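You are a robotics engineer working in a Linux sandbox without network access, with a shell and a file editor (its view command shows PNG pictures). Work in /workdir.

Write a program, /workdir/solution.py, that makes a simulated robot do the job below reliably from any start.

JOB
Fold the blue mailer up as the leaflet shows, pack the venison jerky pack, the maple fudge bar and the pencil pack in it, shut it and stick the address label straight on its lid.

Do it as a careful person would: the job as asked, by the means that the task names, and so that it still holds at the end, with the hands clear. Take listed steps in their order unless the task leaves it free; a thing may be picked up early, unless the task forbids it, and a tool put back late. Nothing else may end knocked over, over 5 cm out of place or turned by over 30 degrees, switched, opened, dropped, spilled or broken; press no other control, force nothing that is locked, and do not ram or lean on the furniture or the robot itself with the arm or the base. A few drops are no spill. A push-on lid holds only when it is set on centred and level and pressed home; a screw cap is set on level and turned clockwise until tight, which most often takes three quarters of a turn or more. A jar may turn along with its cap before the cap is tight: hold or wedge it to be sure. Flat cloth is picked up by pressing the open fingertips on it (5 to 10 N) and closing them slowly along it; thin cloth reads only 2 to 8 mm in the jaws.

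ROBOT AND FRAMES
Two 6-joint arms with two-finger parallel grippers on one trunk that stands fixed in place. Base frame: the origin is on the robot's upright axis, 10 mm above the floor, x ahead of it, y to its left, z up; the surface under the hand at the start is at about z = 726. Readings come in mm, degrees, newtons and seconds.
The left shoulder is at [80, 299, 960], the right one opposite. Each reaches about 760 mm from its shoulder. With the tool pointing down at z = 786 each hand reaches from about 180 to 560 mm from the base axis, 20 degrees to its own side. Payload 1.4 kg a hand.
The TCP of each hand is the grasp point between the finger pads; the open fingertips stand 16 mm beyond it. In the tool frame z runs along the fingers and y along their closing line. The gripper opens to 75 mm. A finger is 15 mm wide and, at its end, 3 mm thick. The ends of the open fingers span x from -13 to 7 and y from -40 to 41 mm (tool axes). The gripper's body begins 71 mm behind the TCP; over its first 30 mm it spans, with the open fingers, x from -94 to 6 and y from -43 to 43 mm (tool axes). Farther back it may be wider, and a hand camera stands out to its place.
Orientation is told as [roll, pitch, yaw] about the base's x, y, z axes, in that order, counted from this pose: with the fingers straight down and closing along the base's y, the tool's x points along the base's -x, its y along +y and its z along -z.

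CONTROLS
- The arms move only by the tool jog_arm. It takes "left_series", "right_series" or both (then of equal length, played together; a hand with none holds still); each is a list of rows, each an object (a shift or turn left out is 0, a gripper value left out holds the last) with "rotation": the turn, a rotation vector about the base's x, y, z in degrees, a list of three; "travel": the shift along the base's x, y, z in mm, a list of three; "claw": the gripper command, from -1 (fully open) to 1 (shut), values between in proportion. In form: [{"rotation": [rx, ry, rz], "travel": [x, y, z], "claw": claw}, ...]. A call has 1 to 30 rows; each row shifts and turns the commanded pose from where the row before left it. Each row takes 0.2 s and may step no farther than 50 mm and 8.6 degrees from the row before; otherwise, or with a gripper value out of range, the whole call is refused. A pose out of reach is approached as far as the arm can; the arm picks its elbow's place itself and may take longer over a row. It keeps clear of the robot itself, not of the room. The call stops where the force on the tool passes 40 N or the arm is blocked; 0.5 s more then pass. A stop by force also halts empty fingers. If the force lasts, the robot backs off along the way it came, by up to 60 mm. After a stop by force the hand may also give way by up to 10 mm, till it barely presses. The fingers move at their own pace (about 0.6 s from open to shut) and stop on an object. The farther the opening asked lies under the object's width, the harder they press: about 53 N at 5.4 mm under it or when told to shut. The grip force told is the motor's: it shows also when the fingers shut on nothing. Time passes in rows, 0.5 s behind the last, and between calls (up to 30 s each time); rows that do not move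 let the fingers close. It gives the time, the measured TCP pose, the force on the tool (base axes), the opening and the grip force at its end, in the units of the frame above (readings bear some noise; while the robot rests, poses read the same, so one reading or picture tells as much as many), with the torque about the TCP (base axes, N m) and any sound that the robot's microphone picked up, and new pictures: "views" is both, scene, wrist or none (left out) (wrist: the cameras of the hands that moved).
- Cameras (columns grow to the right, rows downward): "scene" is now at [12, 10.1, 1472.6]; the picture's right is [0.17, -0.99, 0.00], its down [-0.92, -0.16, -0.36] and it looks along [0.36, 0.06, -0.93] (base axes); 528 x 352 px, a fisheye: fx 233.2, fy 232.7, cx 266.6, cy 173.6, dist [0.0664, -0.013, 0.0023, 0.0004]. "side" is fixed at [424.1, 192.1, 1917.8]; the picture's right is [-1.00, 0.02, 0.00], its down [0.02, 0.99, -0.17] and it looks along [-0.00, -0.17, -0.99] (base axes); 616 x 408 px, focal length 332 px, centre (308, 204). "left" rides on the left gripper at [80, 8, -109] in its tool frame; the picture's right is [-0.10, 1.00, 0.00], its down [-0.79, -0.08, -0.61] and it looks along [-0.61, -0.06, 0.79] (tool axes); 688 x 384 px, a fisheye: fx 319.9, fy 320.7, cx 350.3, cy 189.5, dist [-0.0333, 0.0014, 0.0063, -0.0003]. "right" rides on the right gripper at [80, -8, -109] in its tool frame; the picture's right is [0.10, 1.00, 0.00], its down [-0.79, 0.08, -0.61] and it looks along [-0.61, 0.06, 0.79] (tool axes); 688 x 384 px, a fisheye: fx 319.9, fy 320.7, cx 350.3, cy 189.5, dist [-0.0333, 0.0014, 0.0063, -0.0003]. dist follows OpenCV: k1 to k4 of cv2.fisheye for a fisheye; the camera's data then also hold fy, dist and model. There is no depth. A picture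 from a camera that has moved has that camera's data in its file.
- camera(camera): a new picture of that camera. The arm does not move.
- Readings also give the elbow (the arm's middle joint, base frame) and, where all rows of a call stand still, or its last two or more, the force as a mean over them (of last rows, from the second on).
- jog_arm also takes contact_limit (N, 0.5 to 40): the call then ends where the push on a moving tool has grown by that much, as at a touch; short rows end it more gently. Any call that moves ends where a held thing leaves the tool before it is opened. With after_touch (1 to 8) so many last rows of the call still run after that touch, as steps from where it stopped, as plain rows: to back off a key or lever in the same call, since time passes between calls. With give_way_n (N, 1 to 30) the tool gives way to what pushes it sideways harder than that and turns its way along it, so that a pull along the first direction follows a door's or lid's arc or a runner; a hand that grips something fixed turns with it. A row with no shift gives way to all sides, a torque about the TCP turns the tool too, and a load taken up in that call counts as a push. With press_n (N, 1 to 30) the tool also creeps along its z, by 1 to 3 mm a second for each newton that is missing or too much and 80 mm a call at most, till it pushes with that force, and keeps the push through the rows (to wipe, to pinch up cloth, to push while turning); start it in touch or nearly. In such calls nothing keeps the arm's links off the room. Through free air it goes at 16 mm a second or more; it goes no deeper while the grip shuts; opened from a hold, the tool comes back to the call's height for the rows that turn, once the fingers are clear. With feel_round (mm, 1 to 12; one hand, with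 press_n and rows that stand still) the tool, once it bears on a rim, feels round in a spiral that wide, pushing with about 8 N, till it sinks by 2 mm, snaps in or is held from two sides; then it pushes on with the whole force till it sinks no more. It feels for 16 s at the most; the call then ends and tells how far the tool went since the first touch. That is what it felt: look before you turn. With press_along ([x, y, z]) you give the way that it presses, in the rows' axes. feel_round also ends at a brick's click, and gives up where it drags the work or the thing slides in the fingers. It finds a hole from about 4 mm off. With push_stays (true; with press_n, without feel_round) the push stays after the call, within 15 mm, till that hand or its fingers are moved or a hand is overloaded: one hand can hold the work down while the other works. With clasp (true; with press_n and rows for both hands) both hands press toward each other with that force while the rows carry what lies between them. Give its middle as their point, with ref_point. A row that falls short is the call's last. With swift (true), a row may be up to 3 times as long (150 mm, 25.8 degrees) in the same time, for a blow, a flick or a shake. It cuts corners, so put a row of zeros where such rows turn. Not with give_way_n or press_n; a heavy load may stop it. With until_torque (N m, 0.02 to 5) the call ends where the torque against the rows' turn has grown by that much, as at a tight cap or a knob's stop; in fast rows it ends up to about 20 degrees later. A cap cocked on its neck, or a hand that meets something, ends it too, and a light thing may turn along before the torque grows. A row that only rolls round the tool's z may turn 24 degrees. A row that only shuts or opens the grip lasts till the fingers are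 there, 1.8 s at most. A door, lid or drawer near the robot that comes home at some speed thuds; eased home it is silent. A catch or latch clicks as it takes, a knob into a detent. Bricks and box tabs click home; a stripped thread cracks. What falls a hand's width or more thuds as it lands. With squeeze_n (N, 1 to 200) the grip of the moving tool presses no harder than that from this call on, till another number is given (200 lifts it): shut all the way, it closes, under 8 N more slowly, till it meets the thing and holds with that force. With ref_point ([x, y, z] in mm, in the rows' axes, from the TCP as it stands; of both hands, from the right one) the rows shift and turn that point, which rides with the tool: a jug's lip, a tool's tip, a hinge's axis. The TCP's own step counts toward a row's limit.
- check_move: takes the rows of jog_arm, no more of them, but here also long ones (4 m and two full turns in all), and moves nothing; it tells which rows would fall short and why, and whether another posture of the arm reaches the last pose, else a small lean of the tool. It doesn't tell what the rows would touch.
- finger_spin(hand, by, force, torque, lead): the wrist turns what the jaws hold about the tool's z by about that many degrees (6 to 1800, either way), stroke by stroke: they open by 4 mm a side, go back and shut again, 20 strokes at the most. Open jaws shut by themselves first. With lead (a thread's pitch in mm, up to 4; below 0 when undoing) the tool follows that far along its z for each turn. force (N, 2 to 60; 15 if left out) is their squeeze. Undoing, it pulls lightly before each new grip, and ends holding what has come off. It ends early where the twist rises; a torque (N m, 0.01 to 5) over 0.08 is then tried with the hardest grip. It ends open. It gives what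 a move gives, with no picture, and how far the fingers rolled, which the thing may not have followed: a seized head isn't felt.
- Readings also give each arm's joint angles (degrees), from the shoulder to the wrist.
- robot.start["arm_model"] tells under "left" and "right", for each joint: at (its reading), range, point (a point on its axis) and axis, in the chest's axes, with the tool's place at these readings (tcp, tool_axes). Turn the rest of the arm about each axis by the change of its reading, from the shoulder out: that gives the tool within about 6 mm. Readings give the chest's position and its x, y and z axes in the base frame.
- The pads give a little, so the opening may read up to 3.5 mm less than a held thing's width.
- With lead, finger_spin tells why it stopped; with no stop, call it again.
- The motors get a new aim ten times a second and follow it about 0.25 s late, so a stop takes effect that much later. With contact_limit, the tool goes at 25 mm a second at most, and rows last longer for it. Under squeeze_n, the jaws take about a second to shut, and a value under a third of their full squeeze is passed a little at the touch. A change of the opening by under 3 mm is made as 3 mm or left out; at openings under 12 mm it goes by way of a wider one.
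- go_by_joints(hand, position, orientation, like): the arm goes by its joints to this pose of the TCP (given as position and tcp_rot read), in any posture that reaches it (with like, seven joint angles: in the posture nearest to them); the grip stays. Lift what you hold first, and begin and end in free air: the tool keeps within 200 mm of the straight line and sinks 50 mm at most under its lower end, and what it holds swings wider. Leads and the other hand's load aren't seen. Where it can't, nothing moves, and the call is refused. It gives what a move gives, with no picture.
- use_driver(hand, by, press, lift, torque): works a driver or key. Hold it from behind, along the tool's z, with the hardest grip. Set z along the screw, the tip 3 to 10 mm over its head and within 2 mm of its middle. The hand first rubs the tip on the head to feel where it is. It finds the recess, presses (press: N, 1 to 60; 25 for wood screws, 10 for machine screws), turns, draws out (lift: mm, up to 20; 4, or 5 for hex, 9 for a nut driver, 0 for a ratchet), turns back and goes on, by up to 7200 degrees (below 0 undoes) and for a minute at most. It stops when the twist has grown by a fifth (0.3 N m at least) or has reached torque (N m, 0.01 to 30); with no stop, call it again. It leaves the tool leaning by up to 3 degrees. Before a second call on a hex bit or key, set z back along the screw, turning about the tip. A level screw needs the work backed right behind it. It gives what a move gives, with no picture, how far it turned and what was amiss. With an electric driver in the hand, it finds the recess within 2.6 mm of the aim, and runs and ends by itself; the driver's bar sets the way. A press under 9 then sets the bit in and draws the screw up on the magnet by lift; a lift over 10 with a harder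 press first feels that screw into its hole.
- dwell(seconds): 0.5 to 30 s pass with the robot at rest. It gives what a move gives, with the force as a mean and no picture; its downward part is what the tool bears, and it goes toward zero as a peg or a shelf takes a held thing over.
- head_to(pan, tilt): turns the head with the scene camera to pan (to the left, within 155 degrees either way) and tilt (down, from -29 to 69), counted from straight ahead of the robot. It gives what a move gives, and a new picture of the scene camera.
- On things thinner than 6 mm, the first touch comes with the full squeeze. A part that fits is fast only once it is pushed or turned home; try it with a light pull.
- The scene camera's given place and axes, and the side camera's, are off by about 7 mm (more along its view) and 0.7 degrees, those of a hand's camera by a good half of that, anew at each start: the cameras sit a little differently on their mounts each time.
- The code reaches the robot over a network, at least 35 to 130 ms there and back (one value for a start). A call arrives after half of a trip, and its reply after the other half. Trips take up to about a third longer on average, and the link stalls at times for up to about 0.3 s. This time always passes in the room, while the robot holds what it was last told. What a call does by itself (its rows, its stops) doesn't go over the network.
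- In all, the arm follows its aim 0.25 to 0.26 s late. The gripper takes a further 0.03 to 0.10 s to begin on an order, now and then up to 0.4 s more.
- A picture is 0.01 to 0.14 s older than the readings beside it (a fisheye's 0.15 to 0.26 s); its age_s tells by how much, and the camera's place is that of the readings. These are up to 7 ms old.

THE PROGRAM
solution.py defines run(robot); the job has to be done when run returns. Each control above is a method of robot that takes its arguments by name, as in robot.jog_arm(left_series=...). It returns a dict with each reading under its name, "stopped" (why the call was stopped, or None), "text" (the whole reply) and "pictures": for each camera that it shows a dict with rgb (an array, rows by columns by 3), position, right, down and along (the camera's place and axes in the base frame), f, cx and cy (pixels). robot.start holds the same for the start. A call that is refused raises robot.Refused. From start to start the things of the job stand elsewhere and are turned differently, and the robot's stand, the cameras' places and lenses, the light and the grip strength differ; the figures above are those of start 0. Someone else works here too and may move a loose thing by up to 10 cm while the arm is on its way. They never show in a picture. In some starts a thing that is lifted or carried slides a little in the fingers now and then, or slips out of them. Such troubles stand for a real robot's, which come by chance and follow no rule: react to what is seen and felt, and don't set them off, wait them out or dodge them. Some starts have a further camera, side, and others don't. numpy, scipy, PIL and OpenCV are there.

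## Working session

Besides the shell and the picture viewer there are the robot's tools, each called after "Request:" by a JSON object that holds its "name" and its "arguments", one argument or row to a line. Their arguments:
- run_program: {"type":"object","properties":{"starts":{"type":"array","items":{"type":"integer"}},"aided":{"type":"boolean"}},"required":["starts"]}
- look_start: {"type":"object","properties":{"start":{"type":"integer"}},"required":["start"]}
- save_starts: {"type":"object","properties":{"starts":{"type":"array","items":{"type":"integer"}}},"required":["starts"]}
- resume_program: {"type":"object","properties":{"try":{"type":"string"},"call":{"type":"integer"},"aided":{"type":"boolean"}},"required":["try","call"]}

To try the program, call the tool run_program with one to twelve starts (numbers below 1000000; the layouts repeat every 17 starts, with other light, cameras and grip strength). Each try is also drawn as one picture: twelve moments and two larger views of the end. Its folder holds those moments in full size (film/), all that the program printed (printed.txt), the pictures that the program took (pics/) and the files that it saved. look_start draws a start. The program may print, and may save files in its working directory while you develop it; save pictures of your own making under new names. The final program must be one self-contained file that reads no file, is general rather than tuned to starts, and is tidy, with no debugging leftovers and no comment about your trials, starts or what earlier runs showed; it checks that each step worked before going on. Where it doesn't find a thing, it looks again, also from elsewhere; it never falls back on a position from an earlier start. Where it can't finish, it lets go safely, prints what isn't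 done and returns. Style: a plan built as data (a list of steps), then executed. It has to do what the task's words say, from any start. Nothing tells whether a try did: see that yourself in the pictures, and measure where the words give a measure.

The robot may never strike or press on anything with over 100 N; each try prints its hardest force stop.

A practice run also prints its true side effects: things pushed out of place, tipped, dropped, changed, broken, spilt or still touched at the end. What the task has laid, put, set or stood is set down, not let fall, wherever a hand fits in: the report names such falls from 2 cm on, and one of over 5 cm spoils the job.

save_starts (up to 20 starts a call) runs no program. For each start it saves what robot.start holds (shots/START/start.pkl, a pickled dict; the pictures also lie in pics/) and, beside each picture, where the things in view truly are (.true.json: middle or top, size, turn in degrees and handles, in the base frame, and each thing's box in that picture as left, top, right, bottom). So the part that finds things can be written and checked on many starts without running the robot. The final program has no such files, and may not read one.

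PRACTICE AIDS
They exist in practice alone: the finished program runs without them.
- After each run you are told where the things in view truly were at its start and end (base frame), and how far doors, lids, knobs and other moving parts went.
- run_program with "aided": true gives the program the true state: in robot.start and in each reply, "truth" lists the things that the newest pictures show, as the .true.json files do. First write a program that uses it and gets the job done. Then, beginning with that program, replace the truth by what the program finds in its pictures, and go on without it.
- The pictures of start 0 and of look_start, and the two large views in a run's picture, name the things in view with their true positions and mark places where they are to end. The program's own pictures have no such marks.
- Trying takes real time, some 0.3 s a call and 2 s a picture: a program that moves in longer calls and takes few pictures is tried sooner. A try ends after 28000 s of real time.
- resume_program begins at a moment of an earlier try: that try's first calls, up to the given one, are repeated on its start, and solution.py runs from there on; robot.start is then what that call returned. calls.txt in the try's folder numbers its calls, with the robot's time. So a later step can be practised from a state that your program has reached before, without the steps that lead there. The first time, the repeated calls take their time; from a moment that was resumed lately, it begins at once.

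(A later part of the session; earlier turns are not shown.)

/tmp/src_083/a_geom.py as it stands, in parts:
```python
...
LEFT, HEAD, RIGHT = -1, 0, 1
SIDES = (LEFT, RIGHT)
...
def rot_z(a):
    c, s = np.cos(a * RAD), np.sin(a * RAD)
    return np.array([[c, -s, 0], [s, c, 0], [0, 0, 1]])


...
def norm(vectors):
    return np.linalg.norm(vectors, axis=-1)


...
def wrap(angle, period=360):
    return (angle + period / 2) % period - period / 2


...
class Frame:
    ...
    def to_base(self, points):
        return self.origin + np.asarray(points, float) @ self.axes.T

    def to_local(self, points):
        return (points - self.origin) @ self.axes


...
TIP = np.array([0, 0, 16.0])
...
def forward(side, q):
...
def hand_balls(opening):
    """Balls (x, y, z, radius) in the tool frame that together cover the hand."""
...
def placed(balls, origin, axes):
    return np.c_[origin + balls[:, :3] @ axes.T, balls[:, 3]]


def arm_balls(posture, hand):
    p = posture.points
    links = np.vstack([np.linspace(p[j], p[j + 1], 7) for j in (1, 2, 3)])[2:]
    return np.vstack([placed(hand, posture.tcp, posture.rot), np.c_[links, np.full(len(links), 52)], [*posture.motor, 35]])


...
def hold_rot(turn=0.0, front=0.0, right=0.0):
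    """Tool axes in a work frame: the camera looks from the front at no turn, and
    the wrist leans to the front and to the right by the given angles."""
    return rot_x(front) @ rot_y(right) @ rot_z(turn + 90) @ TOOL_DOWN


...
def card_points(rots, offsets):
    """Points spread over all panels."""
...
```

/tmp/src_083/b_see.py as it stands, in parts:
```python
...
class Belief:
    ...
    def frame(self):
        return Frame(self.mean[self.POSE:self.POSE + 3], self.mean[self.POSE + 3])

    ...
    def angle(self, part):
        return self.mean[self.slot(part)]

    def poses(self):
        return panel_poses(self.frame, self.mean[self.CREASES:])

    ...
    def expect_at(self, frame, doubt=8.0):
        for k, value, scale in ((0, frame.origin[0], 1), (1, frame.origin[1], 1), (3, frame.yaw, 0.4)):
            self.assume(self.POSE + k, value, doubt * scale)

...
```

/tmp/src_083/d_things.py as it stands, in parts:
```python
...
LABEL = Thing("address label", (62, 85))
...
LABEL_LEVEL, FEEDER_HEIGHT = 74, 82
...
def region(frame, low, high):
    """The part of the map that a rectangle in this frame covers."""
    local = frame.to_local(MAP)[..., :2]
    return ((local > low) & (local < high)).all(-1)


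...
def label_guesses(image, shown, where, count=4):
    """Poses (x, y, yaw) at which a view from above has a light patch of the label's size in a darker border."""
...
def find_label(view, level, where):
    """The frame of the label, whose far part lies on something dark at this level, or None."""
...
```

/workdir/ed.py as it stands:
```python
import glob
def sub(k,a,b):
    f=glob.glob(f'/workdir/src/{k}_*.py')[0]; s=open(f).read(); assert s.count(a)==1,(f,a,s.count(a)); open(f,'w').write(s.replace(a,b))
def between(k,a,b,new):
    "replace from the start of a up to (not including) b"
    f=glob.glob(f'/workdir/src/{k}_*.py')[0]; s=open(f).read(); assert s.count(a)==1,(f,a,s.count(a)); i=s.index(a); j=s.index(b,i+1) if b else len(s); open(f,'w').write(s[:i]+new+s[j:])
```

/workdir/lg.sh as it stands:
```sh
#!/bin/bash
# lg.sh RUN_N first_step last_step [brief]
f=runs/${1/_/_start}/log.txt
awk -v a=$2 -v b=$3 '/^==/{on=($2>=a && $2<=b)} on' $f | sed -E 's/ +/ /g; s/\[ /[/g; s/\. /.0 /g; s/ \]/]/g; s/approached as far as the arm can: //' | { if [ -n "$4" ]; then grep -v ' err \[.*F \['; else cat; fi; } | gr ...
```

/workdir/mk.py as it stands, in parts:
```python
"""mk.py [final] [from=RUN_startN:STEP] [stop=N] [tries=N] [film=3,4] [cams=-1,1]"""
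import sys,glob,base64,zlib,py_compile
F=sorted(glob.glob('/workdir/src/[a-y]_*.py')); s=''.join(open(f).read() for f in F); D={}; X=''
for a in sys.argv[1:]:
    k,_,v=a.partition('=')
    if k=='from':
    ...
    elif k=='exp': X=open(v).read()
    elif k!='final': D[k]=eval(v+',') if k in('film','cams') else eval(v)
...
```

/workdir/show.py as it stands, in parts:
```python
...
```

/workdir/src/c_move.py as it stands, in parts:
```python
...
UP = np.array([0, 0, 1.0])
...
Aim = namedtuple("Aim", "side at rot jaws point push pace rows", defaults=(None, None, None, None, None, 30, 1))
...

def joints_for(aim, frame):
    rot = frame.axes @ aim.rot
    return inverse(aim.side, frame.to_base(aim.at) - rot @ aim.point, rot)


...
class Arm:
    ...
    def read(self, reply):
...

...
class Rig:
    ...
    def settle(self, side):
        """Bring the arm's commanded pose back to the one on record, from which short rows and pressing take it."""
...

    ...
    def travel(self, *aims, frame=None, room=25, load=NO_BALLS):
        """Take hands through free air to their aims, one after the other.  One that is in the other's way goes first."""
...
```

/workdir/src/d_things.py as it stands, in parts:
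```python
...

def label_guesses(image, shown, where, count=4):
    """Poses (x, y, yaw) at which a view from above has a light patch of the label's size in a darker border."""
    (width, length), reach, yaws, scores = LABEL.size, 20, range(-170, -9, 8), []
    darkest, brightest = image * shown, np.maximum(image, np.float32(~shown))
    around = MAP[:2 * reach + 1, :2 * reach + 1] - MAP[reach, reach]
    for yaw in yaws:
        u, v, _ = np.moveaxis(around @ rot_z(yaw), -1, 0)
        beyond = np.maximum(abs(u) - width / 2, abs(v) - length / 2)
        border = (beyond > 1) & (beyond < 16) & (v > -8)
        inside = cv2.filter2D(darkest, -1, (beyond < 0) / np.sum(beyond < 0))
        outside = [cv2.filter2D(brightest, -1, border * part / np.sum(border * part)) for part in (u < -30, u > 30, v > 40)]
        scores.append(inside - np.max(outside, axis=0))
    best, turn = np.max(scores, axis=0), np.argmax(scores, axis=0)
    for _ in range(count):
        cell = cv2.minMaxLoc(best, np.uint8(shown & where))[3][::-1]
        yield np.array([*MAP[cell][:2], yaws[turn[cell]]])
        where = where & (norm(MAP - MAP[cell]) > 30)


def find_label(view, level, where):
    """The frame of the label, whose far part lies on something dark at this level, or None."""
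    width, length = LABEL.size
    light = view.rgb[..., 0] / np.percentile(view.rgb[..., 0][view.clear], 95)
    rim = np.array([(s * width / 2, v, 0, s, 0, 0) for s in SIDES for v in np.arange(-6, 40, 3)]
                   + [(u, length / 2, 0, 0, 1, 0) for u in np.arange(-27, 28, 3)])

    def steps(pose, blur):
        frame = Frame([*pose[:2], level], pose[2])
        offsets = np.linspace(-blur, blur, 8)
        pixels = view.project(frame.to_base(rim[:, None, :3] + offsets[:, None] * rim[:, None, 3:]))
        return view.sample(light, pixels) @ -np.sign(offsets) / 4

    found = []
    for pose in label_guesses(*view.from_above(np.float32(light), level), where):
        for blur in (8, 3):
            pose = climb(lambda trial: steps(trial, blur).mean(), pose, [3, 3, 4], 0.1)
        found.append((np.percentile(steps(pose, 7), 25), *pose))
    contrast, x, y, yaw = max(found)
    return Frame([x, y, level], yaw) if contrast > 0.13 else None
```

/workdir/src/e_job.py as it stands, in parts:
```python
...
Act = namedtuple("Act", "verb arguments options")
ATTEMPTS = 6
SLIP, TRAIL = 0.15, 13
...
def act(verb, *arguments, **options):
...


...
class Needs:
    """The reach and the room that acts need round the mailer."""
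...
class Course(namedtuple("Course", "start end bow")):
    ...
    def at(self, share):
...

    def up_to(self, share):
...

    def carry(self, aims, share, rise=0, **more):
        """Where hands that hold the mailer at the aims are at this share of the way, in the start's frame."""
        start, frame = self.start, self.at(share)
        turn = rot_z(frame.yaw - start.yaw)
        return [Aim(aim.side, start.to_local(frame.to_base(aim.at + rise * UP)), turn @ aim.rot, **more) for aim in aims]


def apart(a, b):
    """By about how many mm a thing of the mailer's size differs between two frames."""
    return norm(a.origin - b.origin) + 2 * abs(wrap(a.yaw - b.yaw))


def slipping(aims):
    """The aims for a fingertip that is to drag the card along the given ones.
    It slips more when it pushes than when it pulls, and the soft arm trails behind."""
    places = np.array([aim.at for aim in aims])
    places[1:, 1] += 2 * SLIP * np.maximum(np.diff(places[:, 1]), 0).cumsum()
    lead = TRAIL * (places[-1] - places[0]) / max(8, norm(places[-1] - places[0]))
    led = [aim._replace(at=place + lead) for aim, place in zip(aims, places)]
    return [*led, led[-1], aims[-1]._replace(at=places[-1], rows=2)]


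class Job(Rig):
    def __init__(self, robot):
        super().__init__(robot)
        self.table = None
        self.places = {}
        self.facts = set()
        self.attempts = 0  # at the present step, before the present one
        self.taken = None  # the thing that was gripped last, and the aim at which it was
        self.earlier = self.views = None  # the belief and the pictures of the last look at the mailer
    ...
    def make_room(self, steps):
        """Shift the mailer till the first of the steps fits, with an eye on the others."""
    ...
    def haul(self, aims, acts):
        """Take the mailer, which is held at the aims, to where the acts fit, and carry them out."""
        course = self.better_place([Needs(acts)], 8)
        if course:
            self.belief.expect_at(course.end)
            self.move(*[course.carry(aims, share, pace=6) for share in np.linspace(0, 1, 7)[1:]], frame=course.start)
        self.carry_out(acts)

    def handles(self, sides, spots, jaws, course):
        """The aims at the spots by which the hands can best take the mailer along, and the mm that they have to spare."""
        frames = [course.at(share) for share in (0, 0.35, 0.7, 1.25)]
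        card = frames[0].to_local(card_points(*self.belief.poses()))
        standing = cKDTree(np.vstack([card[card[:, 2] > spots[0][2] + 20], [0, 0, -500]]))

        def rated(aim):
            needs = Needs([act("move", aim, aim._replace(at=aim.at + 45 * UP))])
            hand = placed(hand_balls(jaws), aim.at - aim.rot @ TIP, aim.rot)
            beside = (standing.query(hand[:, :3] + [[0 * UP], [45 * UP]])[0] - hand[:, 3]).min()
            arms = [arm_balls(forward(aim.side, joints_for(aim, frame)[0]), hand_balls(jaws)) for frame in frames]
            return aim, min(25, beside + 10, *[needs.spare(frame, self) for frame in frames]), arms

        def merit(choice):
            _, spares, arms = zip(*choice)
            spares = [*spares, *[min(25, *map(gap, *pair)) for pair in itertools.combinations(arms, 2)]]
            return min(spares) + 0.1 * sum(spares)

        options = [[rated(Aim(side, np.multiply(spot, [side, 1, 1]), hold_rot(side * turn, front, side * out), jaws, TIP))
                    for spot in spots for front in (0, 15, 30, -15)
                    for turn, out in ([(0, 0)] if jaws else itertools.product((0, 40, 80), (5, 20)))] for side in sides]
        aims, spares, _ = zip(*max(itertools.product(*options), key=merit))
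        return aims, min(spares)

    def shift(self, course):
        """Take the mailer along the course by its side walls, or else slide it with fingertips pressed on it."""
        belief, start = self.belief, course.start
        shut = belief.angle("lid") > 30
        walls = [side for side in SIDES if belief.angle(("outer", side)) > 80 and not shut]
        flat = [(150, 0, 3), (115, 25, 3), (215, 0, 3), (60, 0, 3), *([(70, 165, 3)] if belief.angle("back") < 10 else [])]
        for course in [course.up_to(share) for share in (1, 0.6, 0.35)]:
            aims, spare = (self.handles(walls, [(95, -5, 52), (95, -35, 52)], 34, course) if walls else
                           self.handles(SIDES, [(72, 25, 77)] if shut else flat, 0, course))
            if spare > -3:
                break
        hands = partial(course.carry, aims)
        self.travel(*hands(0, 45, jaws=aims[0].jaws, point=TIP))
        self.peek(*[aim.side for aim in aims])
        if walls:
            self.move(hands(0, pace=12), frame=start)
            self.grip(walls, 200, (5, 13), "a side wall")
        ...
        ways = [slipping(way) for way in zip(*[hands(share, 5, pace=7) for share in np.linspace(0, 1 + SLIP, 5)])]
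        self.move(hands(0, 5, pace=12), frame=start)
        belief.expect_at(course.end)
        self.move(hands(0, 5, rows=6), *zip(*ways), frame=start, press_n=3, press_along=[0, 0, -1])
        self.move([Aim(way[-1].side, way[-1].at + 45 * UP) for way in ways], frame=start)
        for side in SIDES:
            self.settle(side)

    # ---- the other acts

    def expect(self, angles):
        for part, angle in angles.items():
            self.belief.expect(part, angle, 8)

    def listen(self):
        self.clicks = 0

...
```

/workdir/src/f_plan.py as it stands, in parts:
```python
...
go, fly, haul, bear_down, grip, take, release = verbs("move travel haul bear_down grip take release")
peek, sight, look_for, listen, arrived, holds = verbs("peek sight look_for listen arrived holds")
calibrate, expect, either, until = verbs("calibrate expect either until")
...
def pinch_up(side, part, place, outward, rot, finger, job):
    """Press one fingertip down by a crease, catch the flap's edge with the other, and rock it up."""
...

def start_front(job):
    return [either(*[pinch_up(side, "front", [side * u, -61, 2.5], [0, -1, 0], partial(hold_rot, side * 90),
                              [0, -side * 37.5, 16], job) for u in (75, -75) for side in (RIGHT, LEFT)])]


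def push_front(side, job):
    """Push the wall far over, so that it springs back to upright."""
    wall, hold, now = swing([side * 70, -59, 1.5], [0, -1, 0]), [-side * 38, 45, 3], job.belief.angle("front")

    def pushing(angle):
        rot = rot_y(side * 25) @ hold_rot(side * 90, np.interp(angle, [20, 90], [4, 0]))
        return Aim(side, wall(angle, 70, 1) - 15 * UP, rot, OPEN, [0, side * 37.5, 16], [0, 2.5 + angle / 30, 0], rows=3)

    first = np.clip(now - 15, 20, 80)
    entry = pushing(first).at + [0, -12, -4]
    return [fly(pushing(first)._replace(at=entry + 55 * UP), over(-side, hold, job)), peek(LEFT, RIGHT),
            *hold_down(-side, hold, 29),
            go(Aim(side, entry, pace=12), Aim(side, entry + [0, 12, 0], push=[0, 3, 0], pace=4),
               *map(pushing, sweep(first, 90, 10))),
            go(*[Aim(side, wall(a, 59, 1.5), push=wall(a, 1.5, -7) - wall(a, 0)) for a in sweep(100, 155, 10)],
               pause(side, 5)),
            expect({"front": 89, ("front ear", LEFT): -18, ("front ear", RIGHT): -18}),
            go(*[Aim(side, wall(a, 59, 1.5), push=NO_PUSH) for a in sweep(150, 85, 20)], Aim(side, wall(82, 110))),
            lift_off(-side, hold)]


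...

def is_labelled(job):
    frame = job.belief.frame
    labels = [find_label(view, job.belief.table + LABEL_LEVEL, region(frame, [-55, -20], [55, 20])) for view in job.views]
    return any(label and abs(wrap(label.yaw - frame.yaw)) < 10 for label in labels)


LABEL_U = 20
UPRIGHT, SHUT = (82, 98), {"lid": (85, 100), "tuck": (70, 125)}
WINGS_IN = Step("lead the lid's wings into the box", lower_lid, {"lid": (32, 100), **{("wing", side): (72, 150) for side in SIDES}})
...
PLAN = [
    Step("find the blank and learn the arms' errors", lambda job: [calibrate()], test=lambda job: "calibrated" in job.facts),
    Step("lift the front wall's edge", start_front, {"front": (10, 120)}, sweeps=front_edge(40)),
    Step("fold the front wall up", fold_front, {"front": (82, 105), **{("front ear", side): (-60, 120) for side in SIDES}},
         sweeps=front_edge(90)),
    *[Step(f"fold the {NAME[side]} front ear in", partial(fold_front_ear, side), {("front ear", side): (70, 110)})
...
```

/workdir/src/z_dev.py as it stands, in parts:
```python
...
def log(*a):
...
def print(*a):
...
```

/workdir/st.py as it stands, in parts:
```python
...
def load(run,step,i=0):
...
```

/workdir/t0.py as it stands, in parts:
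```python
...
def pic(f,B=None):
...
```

```bash
cd /workdir && ./lg.sh 084_1004 9 9 | tail -32; ./lg.sh 084_1004 10 22 b | grep -E "==|lwt|liw" | head -14;  echo; ./lg.sh 084_1019 1 1 | head -70
```

```text
 264 peek [372.0 -110.9 740.1 -120.8] err [-3.0 3.1 -1.9 0.2] low 9/6 lwt 1/6 liw 1/6 rbe 82/91 fit 0.90
 265 blue[375, -111, 743] y-121 t0 liw=8 lwt=14 low=89 lfe=89
 265 t517 l [-85.7 -2.6 127.8] err [-3.3 1.4 -0.8] F [-0.3 0.1 0.4] g 0.0
 266 liw=13 lwt=20
 266 t520 l [-74.4 -1.9 120.7] err [-2.4 2.1 1.2] F [-1.0 -1.4 2.9] g 0.0
 267 blue[375, -111, 743] y-120 t0 lwt=34 liw=15 lbe=90
 267 t526 l [-94.7 -0.7 93.4] err [-1.0 3.3 0.9] F [-1.9 -1.0 1.6] g 74.9
 268 lwt=65
 268 t528 l [-81.4 -1.0 69.7] err [-1.2 3.0 0.4] F [-0.5 -2.1 3.8] g 74.9
 269 blue[375, -113, 743] y-122 t0 rbe=89 llw=-3
 269 t528 r [90.7 26.5 38.1] err [-4.3 -2.4 1.9] F [1.1 3.7 10.8] g 2.1
 270 blue[375, -114, 743] y-122 t0 liw=92 lwt=67
 270 t532 l [-81.5 1.4 17.6] err [2.5 5.4 2.6] F [-0.2 -0.0 3.0] g 32.2
 271 blue[375, -115, 744] y-123 t0 liw=111
 271 t535 l [-90.7 -1.5 15.9] err [5.3 2.5 1.9] F [-3.3 -3.1 4.0] g 8.6
 272 blue[375, -115, 743] y-123 t0
 272 t538 l [-90.6 -46.6 81.5] err [2.5 4.6 3.0] F [-0.4 -4.3 14.0] g 9.9
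 273 blue[374, -115, 743] y-123 t0 liw=107
 273 t542 l [-89.3 -47.2 81.6] err [3.9 4.0 3.0] F [2.2 1.4 7.0] g 14.8
 274 blue[375, -116, 744] y-123 t1 liw=111
 274 t545 l [-89.6 -1.2 15.4] err [6.4 2.8 1.4] F [-6.4 -7.4 6.9] g 9.1
 275 blue[374, -116, 743] y-123 t0 liw=107 lwt=73
 275 t549 l [-88.5 -47.3 81.5] err [2.2 3.9 3.2] F [-1.8 -7.0 8.4] g 11.4
 276 ["left hand out of reach, row 1 (row 1: the arm can't take that pose from this posture; short by 0.0 mm and 3.0 degrees)"]
 277 liw=97 lwt=82 heard click, click
 277 t554 l [-89.8 -47.0 80.1] err [0.9 4.2 1.7] F [2.5 -2.0 7.3] g 14.8
 278 t556 l [-93.6 -3.7 109.9] err [1.4 0.3 -0.1] F [-0.4 0.5 -1.9] g 29.6
 279 blue[376, -115, 743] y-122 t0 rbe=86
 279 t559 r [95.2 8.9 102.5] err [0.2 -0.5 1.3] F [-0.8 1.1 -1.8] g 14.0
 280 fw=88 bw=91
!! settle left 280 [-0.4 1.3 -1.2]
 286 inspect 0.94 [375.5 -113.6 740.1 -122.5] err [-0.5 1.4 -1.9 -0.5] lwt 91/82 liw 91/97 fit 0.96
== 11 fold the right wall call 286 t570
 288 peek [375.8 -113.8 740.1 -122.4] err [-0.2 1.2 -1.9 -0.4] lwt 91/82 liw 91/97 fit 0.82
 298 inspect 0.93 [411.5 -47.2 740.1 -101.2] err [0.5 2.8 -1.9 -0.2] lwt 91/81 liw 91/98 fit 0.95
 302 peek [410.7 -48.0 740.1 -101.3] err [-0.3 2.0 -1.9 -0.3] lwt 91/81 liw 91/98 fit 0.93
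 322 inspect 0.93 [412.7 -44.6 740.1 -101.2] err [-0.3 1.4 -1.9 -0.2] lwt 91/80 liw 91/100 fit 0.91
== 13 pack the venison jerky pack call 322 t654
 333 peek [410.1 -46.1 740.1 -101.1] err [-2.9 -0.1 -1.9 -0.1] lwt 91/80 liw 91/100 fit 0.93
 342 inspect 0.92 [409.9 -43.8 740.1 -101.0] err [-0.1 2.2 -1.9 -0.0] lfe 93/90 lwt 91/80 liw 91/100 fit 0.93
== 14 pack the maple fudge bar call 342 t687
 353 peek [408.4 -45.3 740.1 -101.0] err [-1.6 0.7 -1.9 0.0] lfe 93/90 lwt 91/80 liw 91/100 fit 0.94
 362 inspect 0.92 [409.8 -43.8 740.1 -101.0] err [-0.2 2.2 -1.9 -0.0] lfe 94/90 lwt 91/80 liw 91/100 fit 0.93
== 15 pack the pencil pack call 362 t720
 373 peek [407.7 -44.6 740.1 -100.9] err [-2.3 1.4 -1.9 0.1] lfe 94/90 lwt 91/80 liw 91/100 fit 0.94
 382 inspect 0.92 [410.1 -43.9 740.1 -101.0] err [0.1 2.1 -1.9 -0.0] lfe 94/90 lwt 91/80 liw 91/100 fit 0.93

== 1 lift the front wall's edge call 64 t101
 drag to [349.1 -38.1 725.0] -64 bow [0.0 0.0 0.]
 68 peek [314.3 -69.2 725.0 -72.4] err [-0.7 -0.2 -1.0 0.6] fit 0.91
 69 t118 l [-149.4 -0.7 6.9] err [0.6 -0.7 -1.1] F [1.2 0.1 1.3] g 0.0
 69 t118 r [151.5 -1.5 8.4] err [1.5 -1.5 0.4] F [-0.4 -0.1 1.2] g 0.0
 70 blue[351, -40, 727] y-68 t0
 70 t124 l [-170.9 36.8 2.4] err [-1.3 4.2 -5.6] F [-1.2 0.3 3.6] g 0.0
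 70 t124 r [129.6 96.2 -0.1] err [3.2 -0.0 -8.1] F [-0.2 4.3 7.5] g 0.0
 71 t125 l [-169.0 32.7 46.8] err [0.6 0.1 -6.2] F [1.3 1.9 -2.0] g 0.0
 71 t125 r [128.5 95.9 39.5] err [2.1 -0.3 -13.5] F [-0.3 2.1 -1.8] g 0.0
 79 inspect 0.96 [349.8 -39.3 725.0 -68.0] err [-1.2 0.7 -1.0 -0.0] fit 0.97
 spare 23 lying 15
 81 peek [349.5 -36.8 725.0 -68.1] err [-1.5 3.2 -1.0 -0.1] fit 0.86
 82 t138 r [74.7 -65.7 1.5] err [-0.3 -4.7 -1.0] F [-1.2 3.3 22.2] g 74.1
 83 blue[349, -41, 727] y-68 t0 fw=5
 83 t144 r [74.5 -63.5 1.9] err [-0.5 -4.5 -0.6] F [-1.5 -2.6 20.5] g 62.0
 84 fw=0
 84 t150 r [75.6 -64.8 -1.1] err [0.6 -5.8 -3.6] F [2.0 -5.9 9.4] g 57.3
 85 blue[350, -41, 727] y-68 t0
 85 t152 r [72.6 -64.8 53.8] err [-2.4 0.2 1.3] F [0.2 -0.6 -1.4] g 74.9
 91 inspect 0.96 [348.6 -40.7 725.0 -68.0] err [-1.4 0.3 -1.0 -0.0] fit 0.97
== 1 lift the front wall's edge call 91 t158
 spare 20 lying 16
 93 peek [348.8 -38.1 725.0 -68.0] err [-1.2 2.9 -1.0 -0.0] fit 0.87
 94 t164 r [74.9 -65.0 2.0] err [-0.1 -4.0 -0.5] F [-2.4 5.9 27.5] g 74.5
 95 blue[349, -42, 727] y-68 t0
 95 t169 r [74.9 -67.1 0.9] err [-0.1 -8.1 -1.6] F [-2.4 -1.4 24.8] g 57.7
 96 blue[350, -41, 727] y-68 t0
 96 t175 r [75.7 -67.7 -1.0] err [0.7 -8.7 -3.5] F [1.4 -5.9 8.9] g 57.7
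 97 blue[352, -41, 727] y-68 t0
 97 t178 r [73.7 -63.1 51.6] err [-1.3 1.9 -0.9] F [0.0 2.8 -2.0] g 74.5
 103 inspect 0.96 [350.5 -39.9 725.0 -67.8] err [-1.5 1.1 -1.0 0.2] fit 0.97
== 1 lift the front wall's edge call 103 t184
 spare 25 lying 14
 105 peek [351.0 -37.5 725.0 -67.8] err [-1.0 3.5 -1.0 0.2] fit 0.85
 106 t189 r [74.7 -66.8 0.6] err [-0.3 -5.8 -1.9] F [-4.0 -0.6 19.9] g 74.9
 107 blue[351, -41, 727] y-68 t0 fw=4
 107 t194 r [74.8 -62.6 0.9] err [-0.2 -3.6 -1.6] F [-2.5 -2.4 23.7] g 65.1
 108 blue[351, -41, 728] y-68 t0 fw=0 ['stopped in row 4 (right hand): the force on the tool passed its limit at 40 N (the readings are from after the stop); th
 108 t196 r [75.6 -62.0 0.7] err [0.0 0.0 0.] F [-1.8 3.3 3.2] g 64.0
!! lift the front wall's edge: stopped in row 4 (right hand): the force on the tool passed its limit at 40 N (the readings are from after the stop); the command
 109 t197 l [-308.5 92.6 191.7] err [0.0 -0.0 0.] F [0.2 0.1 -0.5] g 0.0
 110 blue[351, -42, 727] y-68 t0
 110 t198 r [76.2 -103.7 11.0] err [0.4 -5.3 1.4] F [-2.4 1.1 6.9] g 74.9
 111 t200 r [147.0 284.0 803.1] err [-0.2 0.3 -2.9] F [-0.7 1.2 -1.5] g 74.9
 117 inspect 0.97 [349.3 -41.3 725.0 -67.9] err [-1.7 0.7 -1.0 0.1] fit 0.97
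== 1 lift the front wall's edge call 117 t207
 spare 23 lying 15
 119 peek [349.2 -38.0 725.0 -67.8] err [-1.8 4.0 -1.0 0.2] fit 0.85
 120 t212 r [76.5 -67.8 -0.9] err [1.5 -6.8 -3.4] F [-1.9 5.5 30.4] g 74.5
 121 blue[348, -44, 727] y-68 t0
 121 t218 r [76.3 -64.2 0.7] err [1.3 -5.2 -1.8] F [-1.9 -1.3 23.2] g 56.9
 122 t224 r [77.2 -65.6 -1.3] err [2.2 -6.6 -3.8] F [2.3 -4.9 9.9] g 56.6
 123 blue[348, -43, 727] y-68 t0
 123 t227 r [76.2 -64.9 52.1] err [1.2 0.1 -0.4] F [1.0 0.7 -1.1] g 74.5
 129 inspect 0.96 [346.3 -43.0 725.0 -68.1] err [-1.7 -0.0 -1.0 -0.1] fit 0.97
== 1 lift the front wall's edge call 129 t233
 spare 18 lying 18
 131 peek [346.3 -40.1 725.0 -68.0] err [-1.7 2.9 -1.0 -0.0] fit 0.87
 132 ["right hand out of reach, row 7 (row 7: the arm would meet the robot's body; short by 3.0 mm and 1.0 degrees)"]
 132 t238 r [75.4 -65.6 1.0] err [0.4 -4.6 -1.5] F [-1.2 2.4 31.9] g 74.5
 133 blue[346, -44, 727] y-68 t0
 133 t243 r [75.6 -69.9 -0.0] err [0.6 -10.9 -2.5] F [-4.3 -2.6 28.2] g 57.7
 134 blue[347, -43, 727] y-68 t0
 134 t249 r [76.1 -70.0 -1.2] err [1.1 -11.0 -3.7] F [1.1 -6.3 9.7] g 57.7
 135 blue[348, -43, 727] y-68 t0
 135 t252 r [74.5 -62.8 50.9] err [-0.5 2.2 -1.6] F [1.0 0.0 -2.5] g 74.5
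!! settle right 137 [-2.3 3.3 1.0]
 142 inspect 0.96 [346.7 -42.1 725.0 -67.9] err [-1.3 0.9 -1.0 0.1] fit 0.98
== 1 lift the front wall's edge call 142 t259
```

```bash
cd /workdir && ./lg.sh 084_1007 21 22 b | grep -v -E "spot (ven|map|pen)" | tail -22; cat runs/084_start1007/printed.txt; grep -h -E "^ +[0-9]+ inspect" runs/084_start*/log.txt runs/083_start*/log.txt | grep -E "^ +6[0-9] " | cut -c1-110
```

```text
 450 addr[417, -3, 808] y-85 t5 mapl[427, 19, 743] y95 t0
 451 addr[417, -3, 806] y-85 t2
 463 inspect 0.95 [415.6 19.5 729.7 -84.4] err [-2.4 0.5 -2.3 -0.4] fit 0.89
== 21 stick the address label on the lid call 463 t924
 spare 18 lying 180
 465 spot addre r None
 468 spot addre s None
 470 spot addre r None
 472 spot addre r None
 474 spot addre r None
 476 spot addre r None
 478 spot addre r None
 480 spot addre r None
 482 spot addre l None
 484 spot addre l None
 486 spot addre l None
 488 spot addre l None
 490 spot addre l None
 492 spot addre l None
!! stick the address label on the lid: the address label is nowhere to be seen
 500 inspect 0.94 [415.9 18.4 729.7 -84.4] err [-2.1 -0.6 -2.3 -0.4] fit 0.88
!! END t988 clicks 2 ven[0, 6, 26] y-1 t0 map[0, 8, 10] y-1 t0 pen[0, 6, 42] y-1 t0 add[21, -3, 73] y-1 t2
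   64 inspect 0.97 [ 376.5  -12.1  740.1 -137.7] err [-0.5  1.9 -1.9  0.3]  fit 0.92
   64 inspect 0.97 [ 451.8 -109.3  726.6  -42.4] err [-1.2 -0.3 -2.4 -0.4]  fit 0.92
   64 inspect 0.96 [414.5  33.1 729.7 -85. ] err [-3.5  0.1 -2.3 -0. ]  fit 0.97
   64 inspect 0.95 [ 237.5 -168.5  724.7 -107.6] err [-2.5  1.5 -3.3 -0.6]  fit 0.88
   64 inspect 0.96 [ 382.4 -113.   725.8 -109.2] err [-1.6 -0.  -1.2 -0.2]  fit 0.97
   64 inspect 0.96 [ 436.1  -55.7  732.5 -113.1] err [-1.9 -0.7 -2.5 -0.1]  fit 0.97
   64 inspect 0.96 [424.2 -51.9 744.8 -80.6] err [ 0.2 -0.9  0.8  0.4]  fit 0.98
   64 inspect 0.96 [435.5 -33.4 728.1 -80.6] err [-3.5  0.6 -1.9 -0.6]  fit 0.98
   64 inspect 0.96 [ 257.6 -178.4  739.2  -83.5] err [-4.4  1.6 -1.8  0.5]  fit 0.91
   64 inspect 0.96 [ 437.8 -124.3  730.2 -108.1] err [-1.2 -0.3  0.2 -0.1]  fit 0.97
   64 inspect 0.96 [421.2  -8.3 739.8 -82.1] err [-1.8  0.7 -2.2 -0.1]  fit 0.98
   64 inspect 0.96 [313.7 -68.9 725.  -72.5] err [-1.3  0.1 -1.   0.5]  fit 0.97
   64 inspect 0.97 [ 341.1   66.4  736.  -125.4] err [-2.9  0.4 -2.   0.6]  fit 0.95
   64 inspect 0.97 [ 376.5  -13.2  727.2 -137.5] err [-0.5  0.8 -1.8  0.5]  fit 0.92
   64 inspect 0.97 [ 452.9 -109.4  739.1  -42.6] err [-0.1 -0.4 -1.9 -0.6]  fit 0.93
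   64 inspect 0.96 [ 374.2   25.5  743.5 -102.6] err [-0.8 -0.5 -0.5 -0.6]  fit 0.97
   64 inspect 0.96 [ 259.4 -178.9  732.1  -83.5] err [-2.6  1.1 -1.9  0.5]  fit 0.94
   64 inspect 0.96 [ 437.9 -124.6  731.1 -108. ] err [-1.1 -0.6 -0.9  0. ]  fit 0.98
   64 inspect 0.97 [350.2 -23.4 734.  -56.2] err [-3.8 -1.4 -1.  -0.2]  fit 0.96
   64 inspect 0.96 [419.7  -9.3 725.8 -82.1] err [-3.3  0.7 -2.2 -0.1]  fit 0.97
   64 inspect 0.96 [313.8 -17.9 743.7 -72.5] err [-1.2  1.1 -1.3  0.5]  fit 0.98
   64 inspect 0.96 [ 259.8 -178.6  742.   -83.4] err [-2.2  1.4 -1.   0.6]  fit 0.91
```

```bash
cd /workdir && cat > /tmp/p2.py <<'E'
import re,glob,pickle
import numpy as np
np.set_printoptions(precision=2,suppress=True,linewidth=200)
for d in sorted(glob.glob('runs/08[34]_start*')):
    t=open(d+'/log.txt').read(); out=[]
    for blk in t.split('\n== ')[1:]:
        n=int(blk.split()[0])
        if n in (1,5,7) and 'spare' in blk:
            b=blk.split('spare')[-1]
            F=re.findall(r' ([lr]) \[[^\]]*\] err \[\s*(\S+)\s+(\S+)\s+([-\d.]+)\s*\] F',b); a=re.findall(r'(?:fw|[lr]be)=(\d+)',b)
            if F: out.append('%d%s:%.0f>%s'%(n,F[0][0],-float(F[0][2]) if n==1 else float(F[0][1])*(1 if n==5 else -1), max(map(int,a+['0']))))
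    R=[];L=[]
    for f in glob.glob(d+'/state_*.pkl'):
        A=pickle.load(open(f,'rb'))[2]
        R.append([A[s]['wanted'][0]-A[s]['reading'] for s in (-1,1)]); L.append([A[s]['lead'] for s in (-1,1)])
    R=np.array(R);L=np.array(L)
    print(d[14:],' '.join(out[:5]).ljust(44),np.median((R+L)*np.sign(L),0)[1])
E
python3 /tmp/p2.py; grep -n "def from_reading" -B16 -A16 src/b_see.py
```

```text
68 1l:6>38 5r:1>40 7l:3>40                      [ 0.19  0.02 -0.11  0.    0.29  0.4 ]
69 1r:1>37 5r:3>39 7l:3>39                      [-0.15  0.   -0.01 -0.02  0.12  0.02]
70 1r:2>38 5r:2>38 7l:-1>40                     [0.13 0.23 0.09 0.07 0.06 0.39]
71 1r:1>3 1r:1>39 5r:4>39 7l:0>40               [ 0.13  0.07 -0.06  0.44  0.4   0.4 ]
80 1r:2>37 5r:2>9 7l:3>39                       [-0.09  0.35  0.14  0.26  0.33  0.08]
81 1r:3>37 5r:2>14 7l:2>38                      [-0.12  0.03 -0.13  0.08  0.24 -0.09]
82 1r:3>37 5r:4>39 7l:3>41                      [0.05 0.18 0.45 0.19 0.07 0.25]
83 1l:0>36 5r:2>40 7l:1>39                      [ 0.22 -0.1  -0.02  0.21  0.13  0.45]
84 1l:3>37 5r:2>40 7l:1>8 7l:1>46               [ 0.    0.05 -0.13  0.01  0.26  0.16]
97 1r:3>37 5r:3>8 5r:0>0 5r:2>48 7l:3>39        [-0.11  0.29  0.46  0.36  0.3   0.12]
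1004 1r:2>37 5r:3>38 7l:2>12                      [0.04 0.34 0.25 0.25 0.17 0.37]
1005 1r:2>37 5r:4>40 7l:0>40                      [0.03 0.22 0.23 0.28 0.11 0.28]
1007 1l:0>39 5r:4>40 7l:2>40                      [-0.33  0.16  0.26  0.19  0.45 -0.19]
1009                                              [0.03 0.41 0.53 0.35 0.16 0.38]
1010 1r:3>37 5r:4>16 7l:3>40                      [ 0.01 -0.03  0.19  0.33  0.11  0.26]
1011 1r:-1>36 5r:4>14 7l:1>10 7l:1>51             [-0.15  0.   -0.1  -0.09  0.26 -0.02]
1012 1l:2>39 5r:3>40 7l:2>41                      [0.31 0.28 0.27 0.57 0.38 0.7 ]
1013 1r:4>37 5r:3>40 7l:2>42                      [ 0.03 -0.27 -0.33  0.   -0.05  0.15]
1015 1r:2>37 5r:2>16 7l:3>37                      [0.01 0.28 0.29 0.22 0.2  0.19]
1016 1r:4>37 5r:3>9 5r:3>48 7l:3>16               [-0.    0.08  0.09  0.16  0.17  0.08]
1018 1l:2>36 5r:2>40 7l:2>40                      [0.05 0.18 0.38 0.32 0.07 0.32]
1019 1r:5>5 1r:4>0 1r:6>4 1r:7>0 1r:5>0           [-0.03  0.34  0.33  0.4   0.23  0.2 ]
210-
211-    def errors(self, side):
212-        return self.mean[self.CAMERA * (side + 1):][:self.CAMERA]
213-
214-    def error_terms(self, side, joints, push):
215-        """How much each joint is ahead of its reading per unit of each error: per joint
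216-        an offset, a bend under load and a play, and then a shift of the whole hand."""
217-        arm = forward(side, joints)
218-        loads = joint_loads(arm, push)
219-        shift = np.linalg.pinv(jacobian(arm))[:, :3]
220-        shift /= max(1, abs(shift @ self.errors(side)[18:21]).max() / 8.6)
221-        return np.hstack([np.eye(6), np.diag(loads), np.diag(np.tanh(loads / 0.05)), shift])
222-
223-    def to_reading(self, side, joints, push):
224-        return joints - self.error_terms(side, joints, push) @ self.errors(side)[:21]
225-
226:    def from_reading(self, side, reading, push):
227-        joints = reading
228-        for _ in range(6):
229-            joints = joints + reading - self.to_reading(side, joints, push)
230-        return joints
231-
232-    def leeway(self, side, joints, hand):
233-        """The mm that a posture leaves to the joints' ends and to the robot's body, in truth and as the robot reads it."""
234-        reading = self.to_reading(side, joints, np.zeros(3))
235-        balls = np.vstack([placed(hand, *forward(side, angles)[:2]) for angles in (joints, reading)])
236-        return joint_margin(reading), body_gaps(balls).min() - 3
237-
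238-    def place(self, view):
239-        """Put the view's camera where it is believed to be; returns its twist per entry."""
240-        own, twists = self.errors(view.side), np.zeros((6, self.CAMERA))
241-        if view.side == HEAD:
242-            eye, axes = given_pose(view.picture)
```

```bash
cd /workdir && cat > /tmp/p2.py <<'E'
import re,glob,pickle,sys
import numpy as np
res={1:[],5:[],7:[]}
for d in sorted(glob.glob('runs/%s_start*'%sys.argv[1])):
    t=open(d+'/log.txt').read(); k={}
    for blk in ('\n'+t).split('\n== ')[1:]:
        n=int(blk.split()[0])
        if n in (1,5,7) and 'spare' in blk:
            b=blk.split('spare')[-1]; k[n]=k.get(n,-1)+1
            F=re.findall(r' ([lr]) \[\s*(\S+)\s+(\S+)\s+([-\d.]+)\s*\] err .* g (\S+)',b); a=re.findall(r'(?:fw|[lr]be)=(\d+)',b)
            o=lambda f: -float(f[2])-59 if n==1 else abs(float(f[1]))-95
            if len(F)>2: res[n].append((float(F[1][4]),'%s%s %.0f,%.0f g%.0f,%.0f>%s'%(F[0][0],'*'*k[n],o(F[0]),o(F[1]),float(F[1][4]),float(F[2][4]), max(map(int,a+['0'])))))
for n in res: print(n,' | '.join(x[1] for x in sorted(res[n])))
E
python3 /tmp/p2.py '08[234]'
```

```text
1 r*** 9,5 g57,57>0 | r* 6,8 g58,58>0 | r**** 7,11 g58,58>0 | r 7,4 g62,57>5 | r 6,4 g63,63>37 | r 5,2 g64,64>37 | l 8,5 g64,64>38 | r 5,3 g65,65>37 | r 4,3 g65,65>37 | r 4,4 g65,65>37 | r 5,4 g65,65>37 | r** 8,4 g65,64>4 | r 6,4 g66,65>37 | r 6,3 g66,66>37 | r 5,3 g66,66>37 | r 5,4 g66,66>37 | r***** 6,1 g67,67>36 | l 5,4 g67,67>37 | r 5,3 g67,67>37 | r 4,4 g67,67>37 | r 4,3 g67,67>37 | r 3,2 g68,68>37 | r* 3,0 g68,68>39 | r 4,-0 g68,68>37 | r 4,-0 g68,68>38 | r 4,0 g68,68>36 | l 5,3 g68,68>37 | l* 4,1 g68,55>5 | r 3,0 g68,58>3 | r 4,0 g68,68>37 | l 4,0 g69,68>37 | l 4,-0 g69,69>36 | l 5,0 g69,56>5 | r 3,0 g69,69>36 | l** 3,0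 g70,69>38 | l 4,-0 g70,69>39 | l 2,0 g70,70>36 | l 2,-1 g70,68>39 | r 1,-1 g72,69>36
5 r -6,-7 g52,51>39 | r* -6,-6 g53,51>48 | r -8,-7 g53,51>40 | r -6,-9 g56,52>38 | r -8,-10 g57,53>39 | r -7,-10 g58,53>9 | r -7,-8 g59,52>38 | r* -8,-10 g59,51>48 | r -6,-11 g59,52>39 | r -6,-9 g59,52>10 | r -8,-10 g60,51>10 | r -6,-10 g60,52>14 | r -6,-8 g60,53>40 | r -6,-10 g60,51>9 | r -6,-11 g60,54>41 | r -4,-10 g60,54>40 | r -4,-9 g60,52>14 | r -5,-10 g60,52>16 | r -5,-9 g60,54>40 | r -6,-11 g60,53>39 | r -5,-11 g61,53>40 | r -6,-11 g61,53>41 | r -6,-10 g61,53>39 | r -7,-10 g61,54>40 | r** -7,-12 g61,53>48 | r -6,-10 g61,53>40 | r -6,-11 g61,53>40 | r -5,-9 g61,51>14 | r -6,-10 g61,53>41 | r -7,-12 g61,52>16 | r -6,-10 g62,52>8 | r -7,-12 g62,51>14 | r -7,-11 g62,52>40 | r -8,-11 g62,52>40 | r* -7,27 g74,75>0
7 l -9,-6 g53,52>40 | l -6,-9 g54,52>39 | l* -8,-7 g56,51>46 | l -5,-8 g57,53>39 | l -6,-9 g57,52>39 | l* -8,-8 g58,52>51 | l -6,-9 g58,53>40 | l -6,-10 g60,52>39 | l -10,-11 g60,52>40 | l -7,-12 g60,54>41 | l -5,-10 g60,54>40 | l -7,-12 g60,51>12 | l -8,-9 g60,51>8 | l -6,-12 g60,54>40 | l -7,-10 g61,54>40 | l -6,-11 g61,51>16 | l -6,-9 g61,56>42 | l -9,-10 g61,54>40 | l -6,-12 g61,52>38 | l -8,-10 g61,52>38 | l -6,-10 g61,54>41 | l -7,-9 g61,52>38 | l -10,-13 g61,52>39 | l -6,-11 g62,51>37 | l -8,-12 g62,57>44 | l -6,-11 g62,52>38 | l -7,-10 g62,52>40 | l -8,-12 g62,53>39 | l -7,-12 g62,53>40 | l -8,-12 g62,53>40 | l -8,-11 g63,52>10 | l -6,-9 g63,53>40 | l -9,-12 g64,52>39
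```

```bash
cd /workdir && cat > /tmp/p3.py <<'E'
import sys; sys.path.insert(0,'/workdir')
from t0 import *
import re
for d in sorted(glob.glob('runs/08[34]_start*')):
    t=open(d+'/log.txt').read()
    if '== 21' not in t: continue
    b9=t.split('== 9 ')[1].split('\n== ')[0]; b11=t.split('== 11 ')[1].split('\n== ')[0]
    ns=[len(re.findall(r'\[\s*-?[89]\d\.\d*\s+-4\d\.\d*\s+[78]\d\.',b))//2 for b in (b9,b11)]
    out=[]
    last=t[t.index('== 21'):]; last=last[last.index('spare'):]
    for n in re.findall(r'(\d+) inspect',last):
        o=''
        for f in sorted(glob.glob(d+'/p*.pkl')):
            if int(n)-4<=int(f.split('/')[-1][1:-6])<=int(n):
                B,v=pic(f); l=find_label(v,B.table+LABEL_LEVEL,region(B.frame,[-55,-20],[55,20]))
                o+=' %s:%s'%(f[-5],l and '%.0f,%.0f,%.0f'%(*B.frame.to_local(l.origin)[:2],wrap(l.yaw-B.frame.yaw)))
        out.append(o)
    print(d[14:],ns,' |'.join(out))
E
python3 /tmp/p3.py; python3 show.py 084_1007 3 0.7 460-463
```

```text
68 [1, 1]  l:None s:23,-3,179 r:13,9,-89
69 [1, 1]  l:None s:27,2,-0 r:None
70 [2, 1]  l:None s:23,-2,179 r:13,9,-90
71 [1, 1]  l:None s:26,0,-0 r:14,11,-89
80 [1, 1]  l:None s:26,-2,-0 r:14,9,-90
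81 [1, 1]  l:None s:27,-3,-2 r:15,7,-90
82 [1, 1]  l:None s:26,1,-2 r:26,-2,0
83 [1, 1]  l:None s:23,-1,-2 r:12,7,-90
84 [1, 0]  l:None s:24,1,-2 r:None
97 [0, 1]  l:None s:26,0,-4 r:15,10,-91
1004 [2, 1]  l:None s:23,-4,178 r:14,10,-90
1005 [1, 1]  l:None s:24,-2,-1 r:None
1007 [1, 1]  l:None s:22,-1,0 r:11,8,-89 | l:None s:23,-1,1 r:14,9,-90
1010 [1, 1]  l:None s:24,-6,-1 r:13,4,-91
1011 [1, 1]  l:None s:20,-1,-1 r:9,9,-90
1012 [0, 1]  l:None s:21,0,-0 r:10,9,-89
1013 [1, 1]  l:None s:25,-5,-0 r:24,-6,0
1015 [1, 1]  l:None s:26,-2,-1 r:14,8,-90
1016 [1, 1]  l:None s:26,1,-3 r:15,13,-90
1018 [1, 1]  l:None s:23,-3,-1 r:15,6,-89
1019 [1, 1]  l:None s:22,1,-3 r:11,10,-90
```

View /workdir/v/a.png

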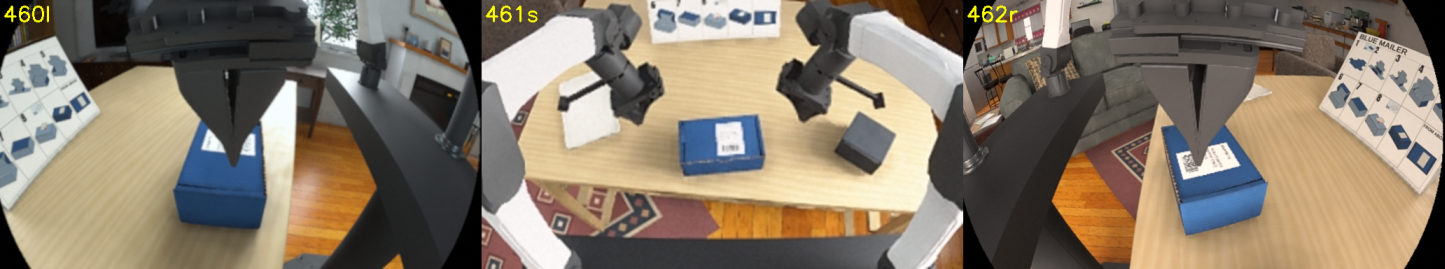

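```bash
cd /workdir && cat > /tmp/e1.py <<'E'
from ed import *
between('e','    def handles(self','    # ---- the other acts','''    def handles(self, sides, spots, jaws, course):
        """For each hand the aims by which it can best take the mailer along
        from one of the spots, and the mm that the hands have to spare."""
        start = course.start
        card = start.to_local(card_points(*self.belief.poses()))
        standing = cKDTree(np.vstack([card[card[:, 2] > spots[0][2] + 20], [0, 0, -500]]))

        def rated(aim):
            way = course.lifting(aim) if jaws else course.dragging(aim)
            needs = Needs([act("move", raised(aim, 45), *way, raised(way[-1], 45))])
            hand = placed(hand_balls(jaws), aim.at - aim.rot @ TIP, aim.rot)
            beside = (standing.query(hand[:, :3] + [[0 * UP], [45 * UP]])[0] - hand[:, 3]).min()
            arms = [arm_balls(forward(aim.side, joints_for(some, start)[0]), hand_balls(jaws)) for some in way[:5:2]]
            return way, min(25, beside + 10, needs.spare(start, self)), arms

        def merit(choice):
            _, spares, arms = zip(*choice)
            spares = [*spares, *[min(25, *map(gap, *pair)) for pair in itertools.combinations(arms, 2)]]
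            return min(spares) + 0.1 * sum(spares)

        options = [[rated(Aim(side, np.multiply(spot, [side, 1, 1]), hold_rot(side * turn, front, side * out), jaws, TIP))
                    for spot in spots for front in (0, 15, 30, -15)
                    for turn, out in ([(0, 0)] if jaws else itertools.product((0, 40, 80), (5, 20)))] for side in sides]
        ways, spares, _ = zip(*max(itertools.product(*options), key=merit))
        return ways, min(spares)

    def shift(self, course):
        """Take the mailer along the course by its side walls, or else slide it with fingertips pressed on it."""
        belief, move = self.belief, partial(self.move, frame=course.start)
        shut = belief.angle("lid") > 30
        walls = [side for side in SIDES if belief.angle(("outer", side)) > 80 and not shut]
        flat = [(150, 0, 8), (115, 25, 8), (215, 0, 8), (60, 0, 8), *([(70, 165, 8)] if belief.angle("back") < 10 else [])]
        for course in [course.up_to(share) for share in (1, 0.6, 0.35)]:
            ways, spare = (self.handles(walls, [(95, -5, 52), (95, -35, 52)], 34, course) if walls else
                           self.handles(SIDES, [(72, 25, 82)] if shut else flat, 0, course))
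            if spare > 0:
                break
        first, *onward, last = zip(*ways)
        self.travel(*[raised(aim, 45) for aim in first])
        self.peek(*[aim.side for aim in first])
        move([aim._replace(pace=12) for aim in first])
        if walls:
            self.grip(walls, 200, (5, 13), "a side wall")
        belief.expect_at(course.end)
        if walls:
            move(*onward, last, [raised(aim, 45, pace=30) for aim in last])
            return
        move([aim._replace(rows=6) for aim in first], *onward, last, press_n=3, press_along=[0, 0, -1])
        move([raised(aim, 45, pace=30) for aim in last])
        for side in SIDES:
            self.settle(side)

''')
between('e','    def carry(self, aims','def apart(','''    def carry(self, aim, share, **more):
        """Where a hand that holds the mailer at the aim is at this share of the way, in the start's frame."""
        start, frame = self.start, self.at(share)
        return aim._replace(at=start.to_local(frame.to_base(aim.at)), rot=rot_z(frame.yaw - start.yaw) @ aim.rot, **more)

    def lifting(self, aim):
        """The aims for jaws that close on the mailer at the given one, take it along just off the table, and open again."""
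        return [aim, *[self.carry(raised(aim, 4), share, jaws=0, pace=10) for share in np.linspace(0, 1, 5)],
                self.carry(aim, 1, jaws=0, rows=3), self.carry(aim, 1, rows=3)]

    def dragging(self, aim):
        """The aims for a fingertip that drags the mailer along from the given one.
        It slips more when it pushes than when it pulls, and the soft arm trails behind."""
        aims = [self.carry(aim, share, pace=7) for share in np.linspace(0, 1 + SLIP, 5)]
        places = np.array([some.at for some in aims])
        places[1:, 1] += 2 * SLIP * np.maximum(np.diff(places[:, 1]), 0).cumsum()
        lead = TRAIL * (places[-1] - places[0]) / max(8, norm(places[-1] - places[0]))
        led = [some._replace(at=place + lead) for some, place in zip(aims, places)]
        return [aim, *led, led[-1], aims[-1]._replace(at=places[-1], rows=2)]


''')
between('e','def slipping(aims)','class Job(Rig)','')
sub('e','for some in way[:5:2]]','for some in way[1:6:2]]')
sub('e','''            self.move(*[course.carry(aims, share, pace=6) for share in np.linspace(0, 1, 7)[1:]], frame=course.start)''',
'''            self.move(*[[course.carry(aim, share, pace=6) for aim in aims] for share in np.linspace(0, 1, 7)[1:]],
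                      frame=course.start)''')
sub('c','''def joints_for(''','''def raised(aim, height, **more):
    return aim._replace(at=aim.at + height * UP, **more)


def joints_for(''')
sub('e','card[:, 2] > spots[0][2] + 20','card[:, 2] > spots[0][2] + 20')
sub('e','ATTEMPTS = 6','ATTEMPTS = 9')
sub('d','''def label_guesses(image, shown, where, count=4):''','''def label_guesses(image, shown, where, yaws, count=4):''')
sub('d','''(width, length), reach, yaws, scores = LABEL.size, 20, range(-170, -9, 8), []''','''(width, length), reach, scores = LABEL.size, 20, []''')
sub('d','def find_label(view, level, where):','def find_label(view, level, where, yaws=range(-170, -9, 8)):')
sub('d','np.float32(light), level), where):','np.float32(light), level), where, yaws):')
between('f','def is_labelled','LABEL_U = ','''def is_labelled(job):
    frame = job.belief.frame
    where, yaws = region(frame, [-55, -20], [55, 20]), frame.yaw + np.arange(-24, 25, 8)
    labels = [find_label(view, job.belief.table + LABEL_LEVEL, where, yaws) for view in job.views]
    return any(label and abs(wrap(label.yaw - frame.yaw)) < 10 for label in labels)


''')
between('f','def start_front(job)','def push_front','''def start_front(job):
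    """The hands take turns from attempt to attempt, where both have room."""
    first = (RIGHT, LEFT)[job.attempts % 2]
    return [either(*[pinch_up(side, "front", [side * u, -61, 2.5], [0, -1, 0], partial(hold_rot, side * 90),
                              [0, -side * 37.5, 16], job) for u in (75, -75) for side in (first, -first)])]


''')
E
PYTHONPATH=. python3 /tmp/e1.py; python3 mk.py; cat > /tmp/p1.py <<'E'
import sys; sys.path.insert(0,'/workdir')
from st import *
j=load('084_1009',1,0); j.settle=lambda s:None; j.inspect=lambda *a:None
h=j.handles
def H(*a):
    w,s=h(*a); c=a[-1]; print('  to',c.end.origin,round(c.end.yaw),c.bow,'spare %.0f'%s,[(x[0].at,x[-3].at) for x in w]); return w,s
j.handles=H
j.make_room(PLAN[1:10]); print(j.belief.frame.origin,j.belief.frame.yaw)
E
python3 /tmp/p1.py
```

```text
  to [358.5 -61.8 724.7] -133 [40  0  0] spare 25 [(array([-150,    0,    8]), array([-296.7,  230.8,    8. ])), (array([115,  25,   8]), array([-58.9,  81.2,   8. ]))]
[358.5 -61.8 724.7] -133.19232973376688
```

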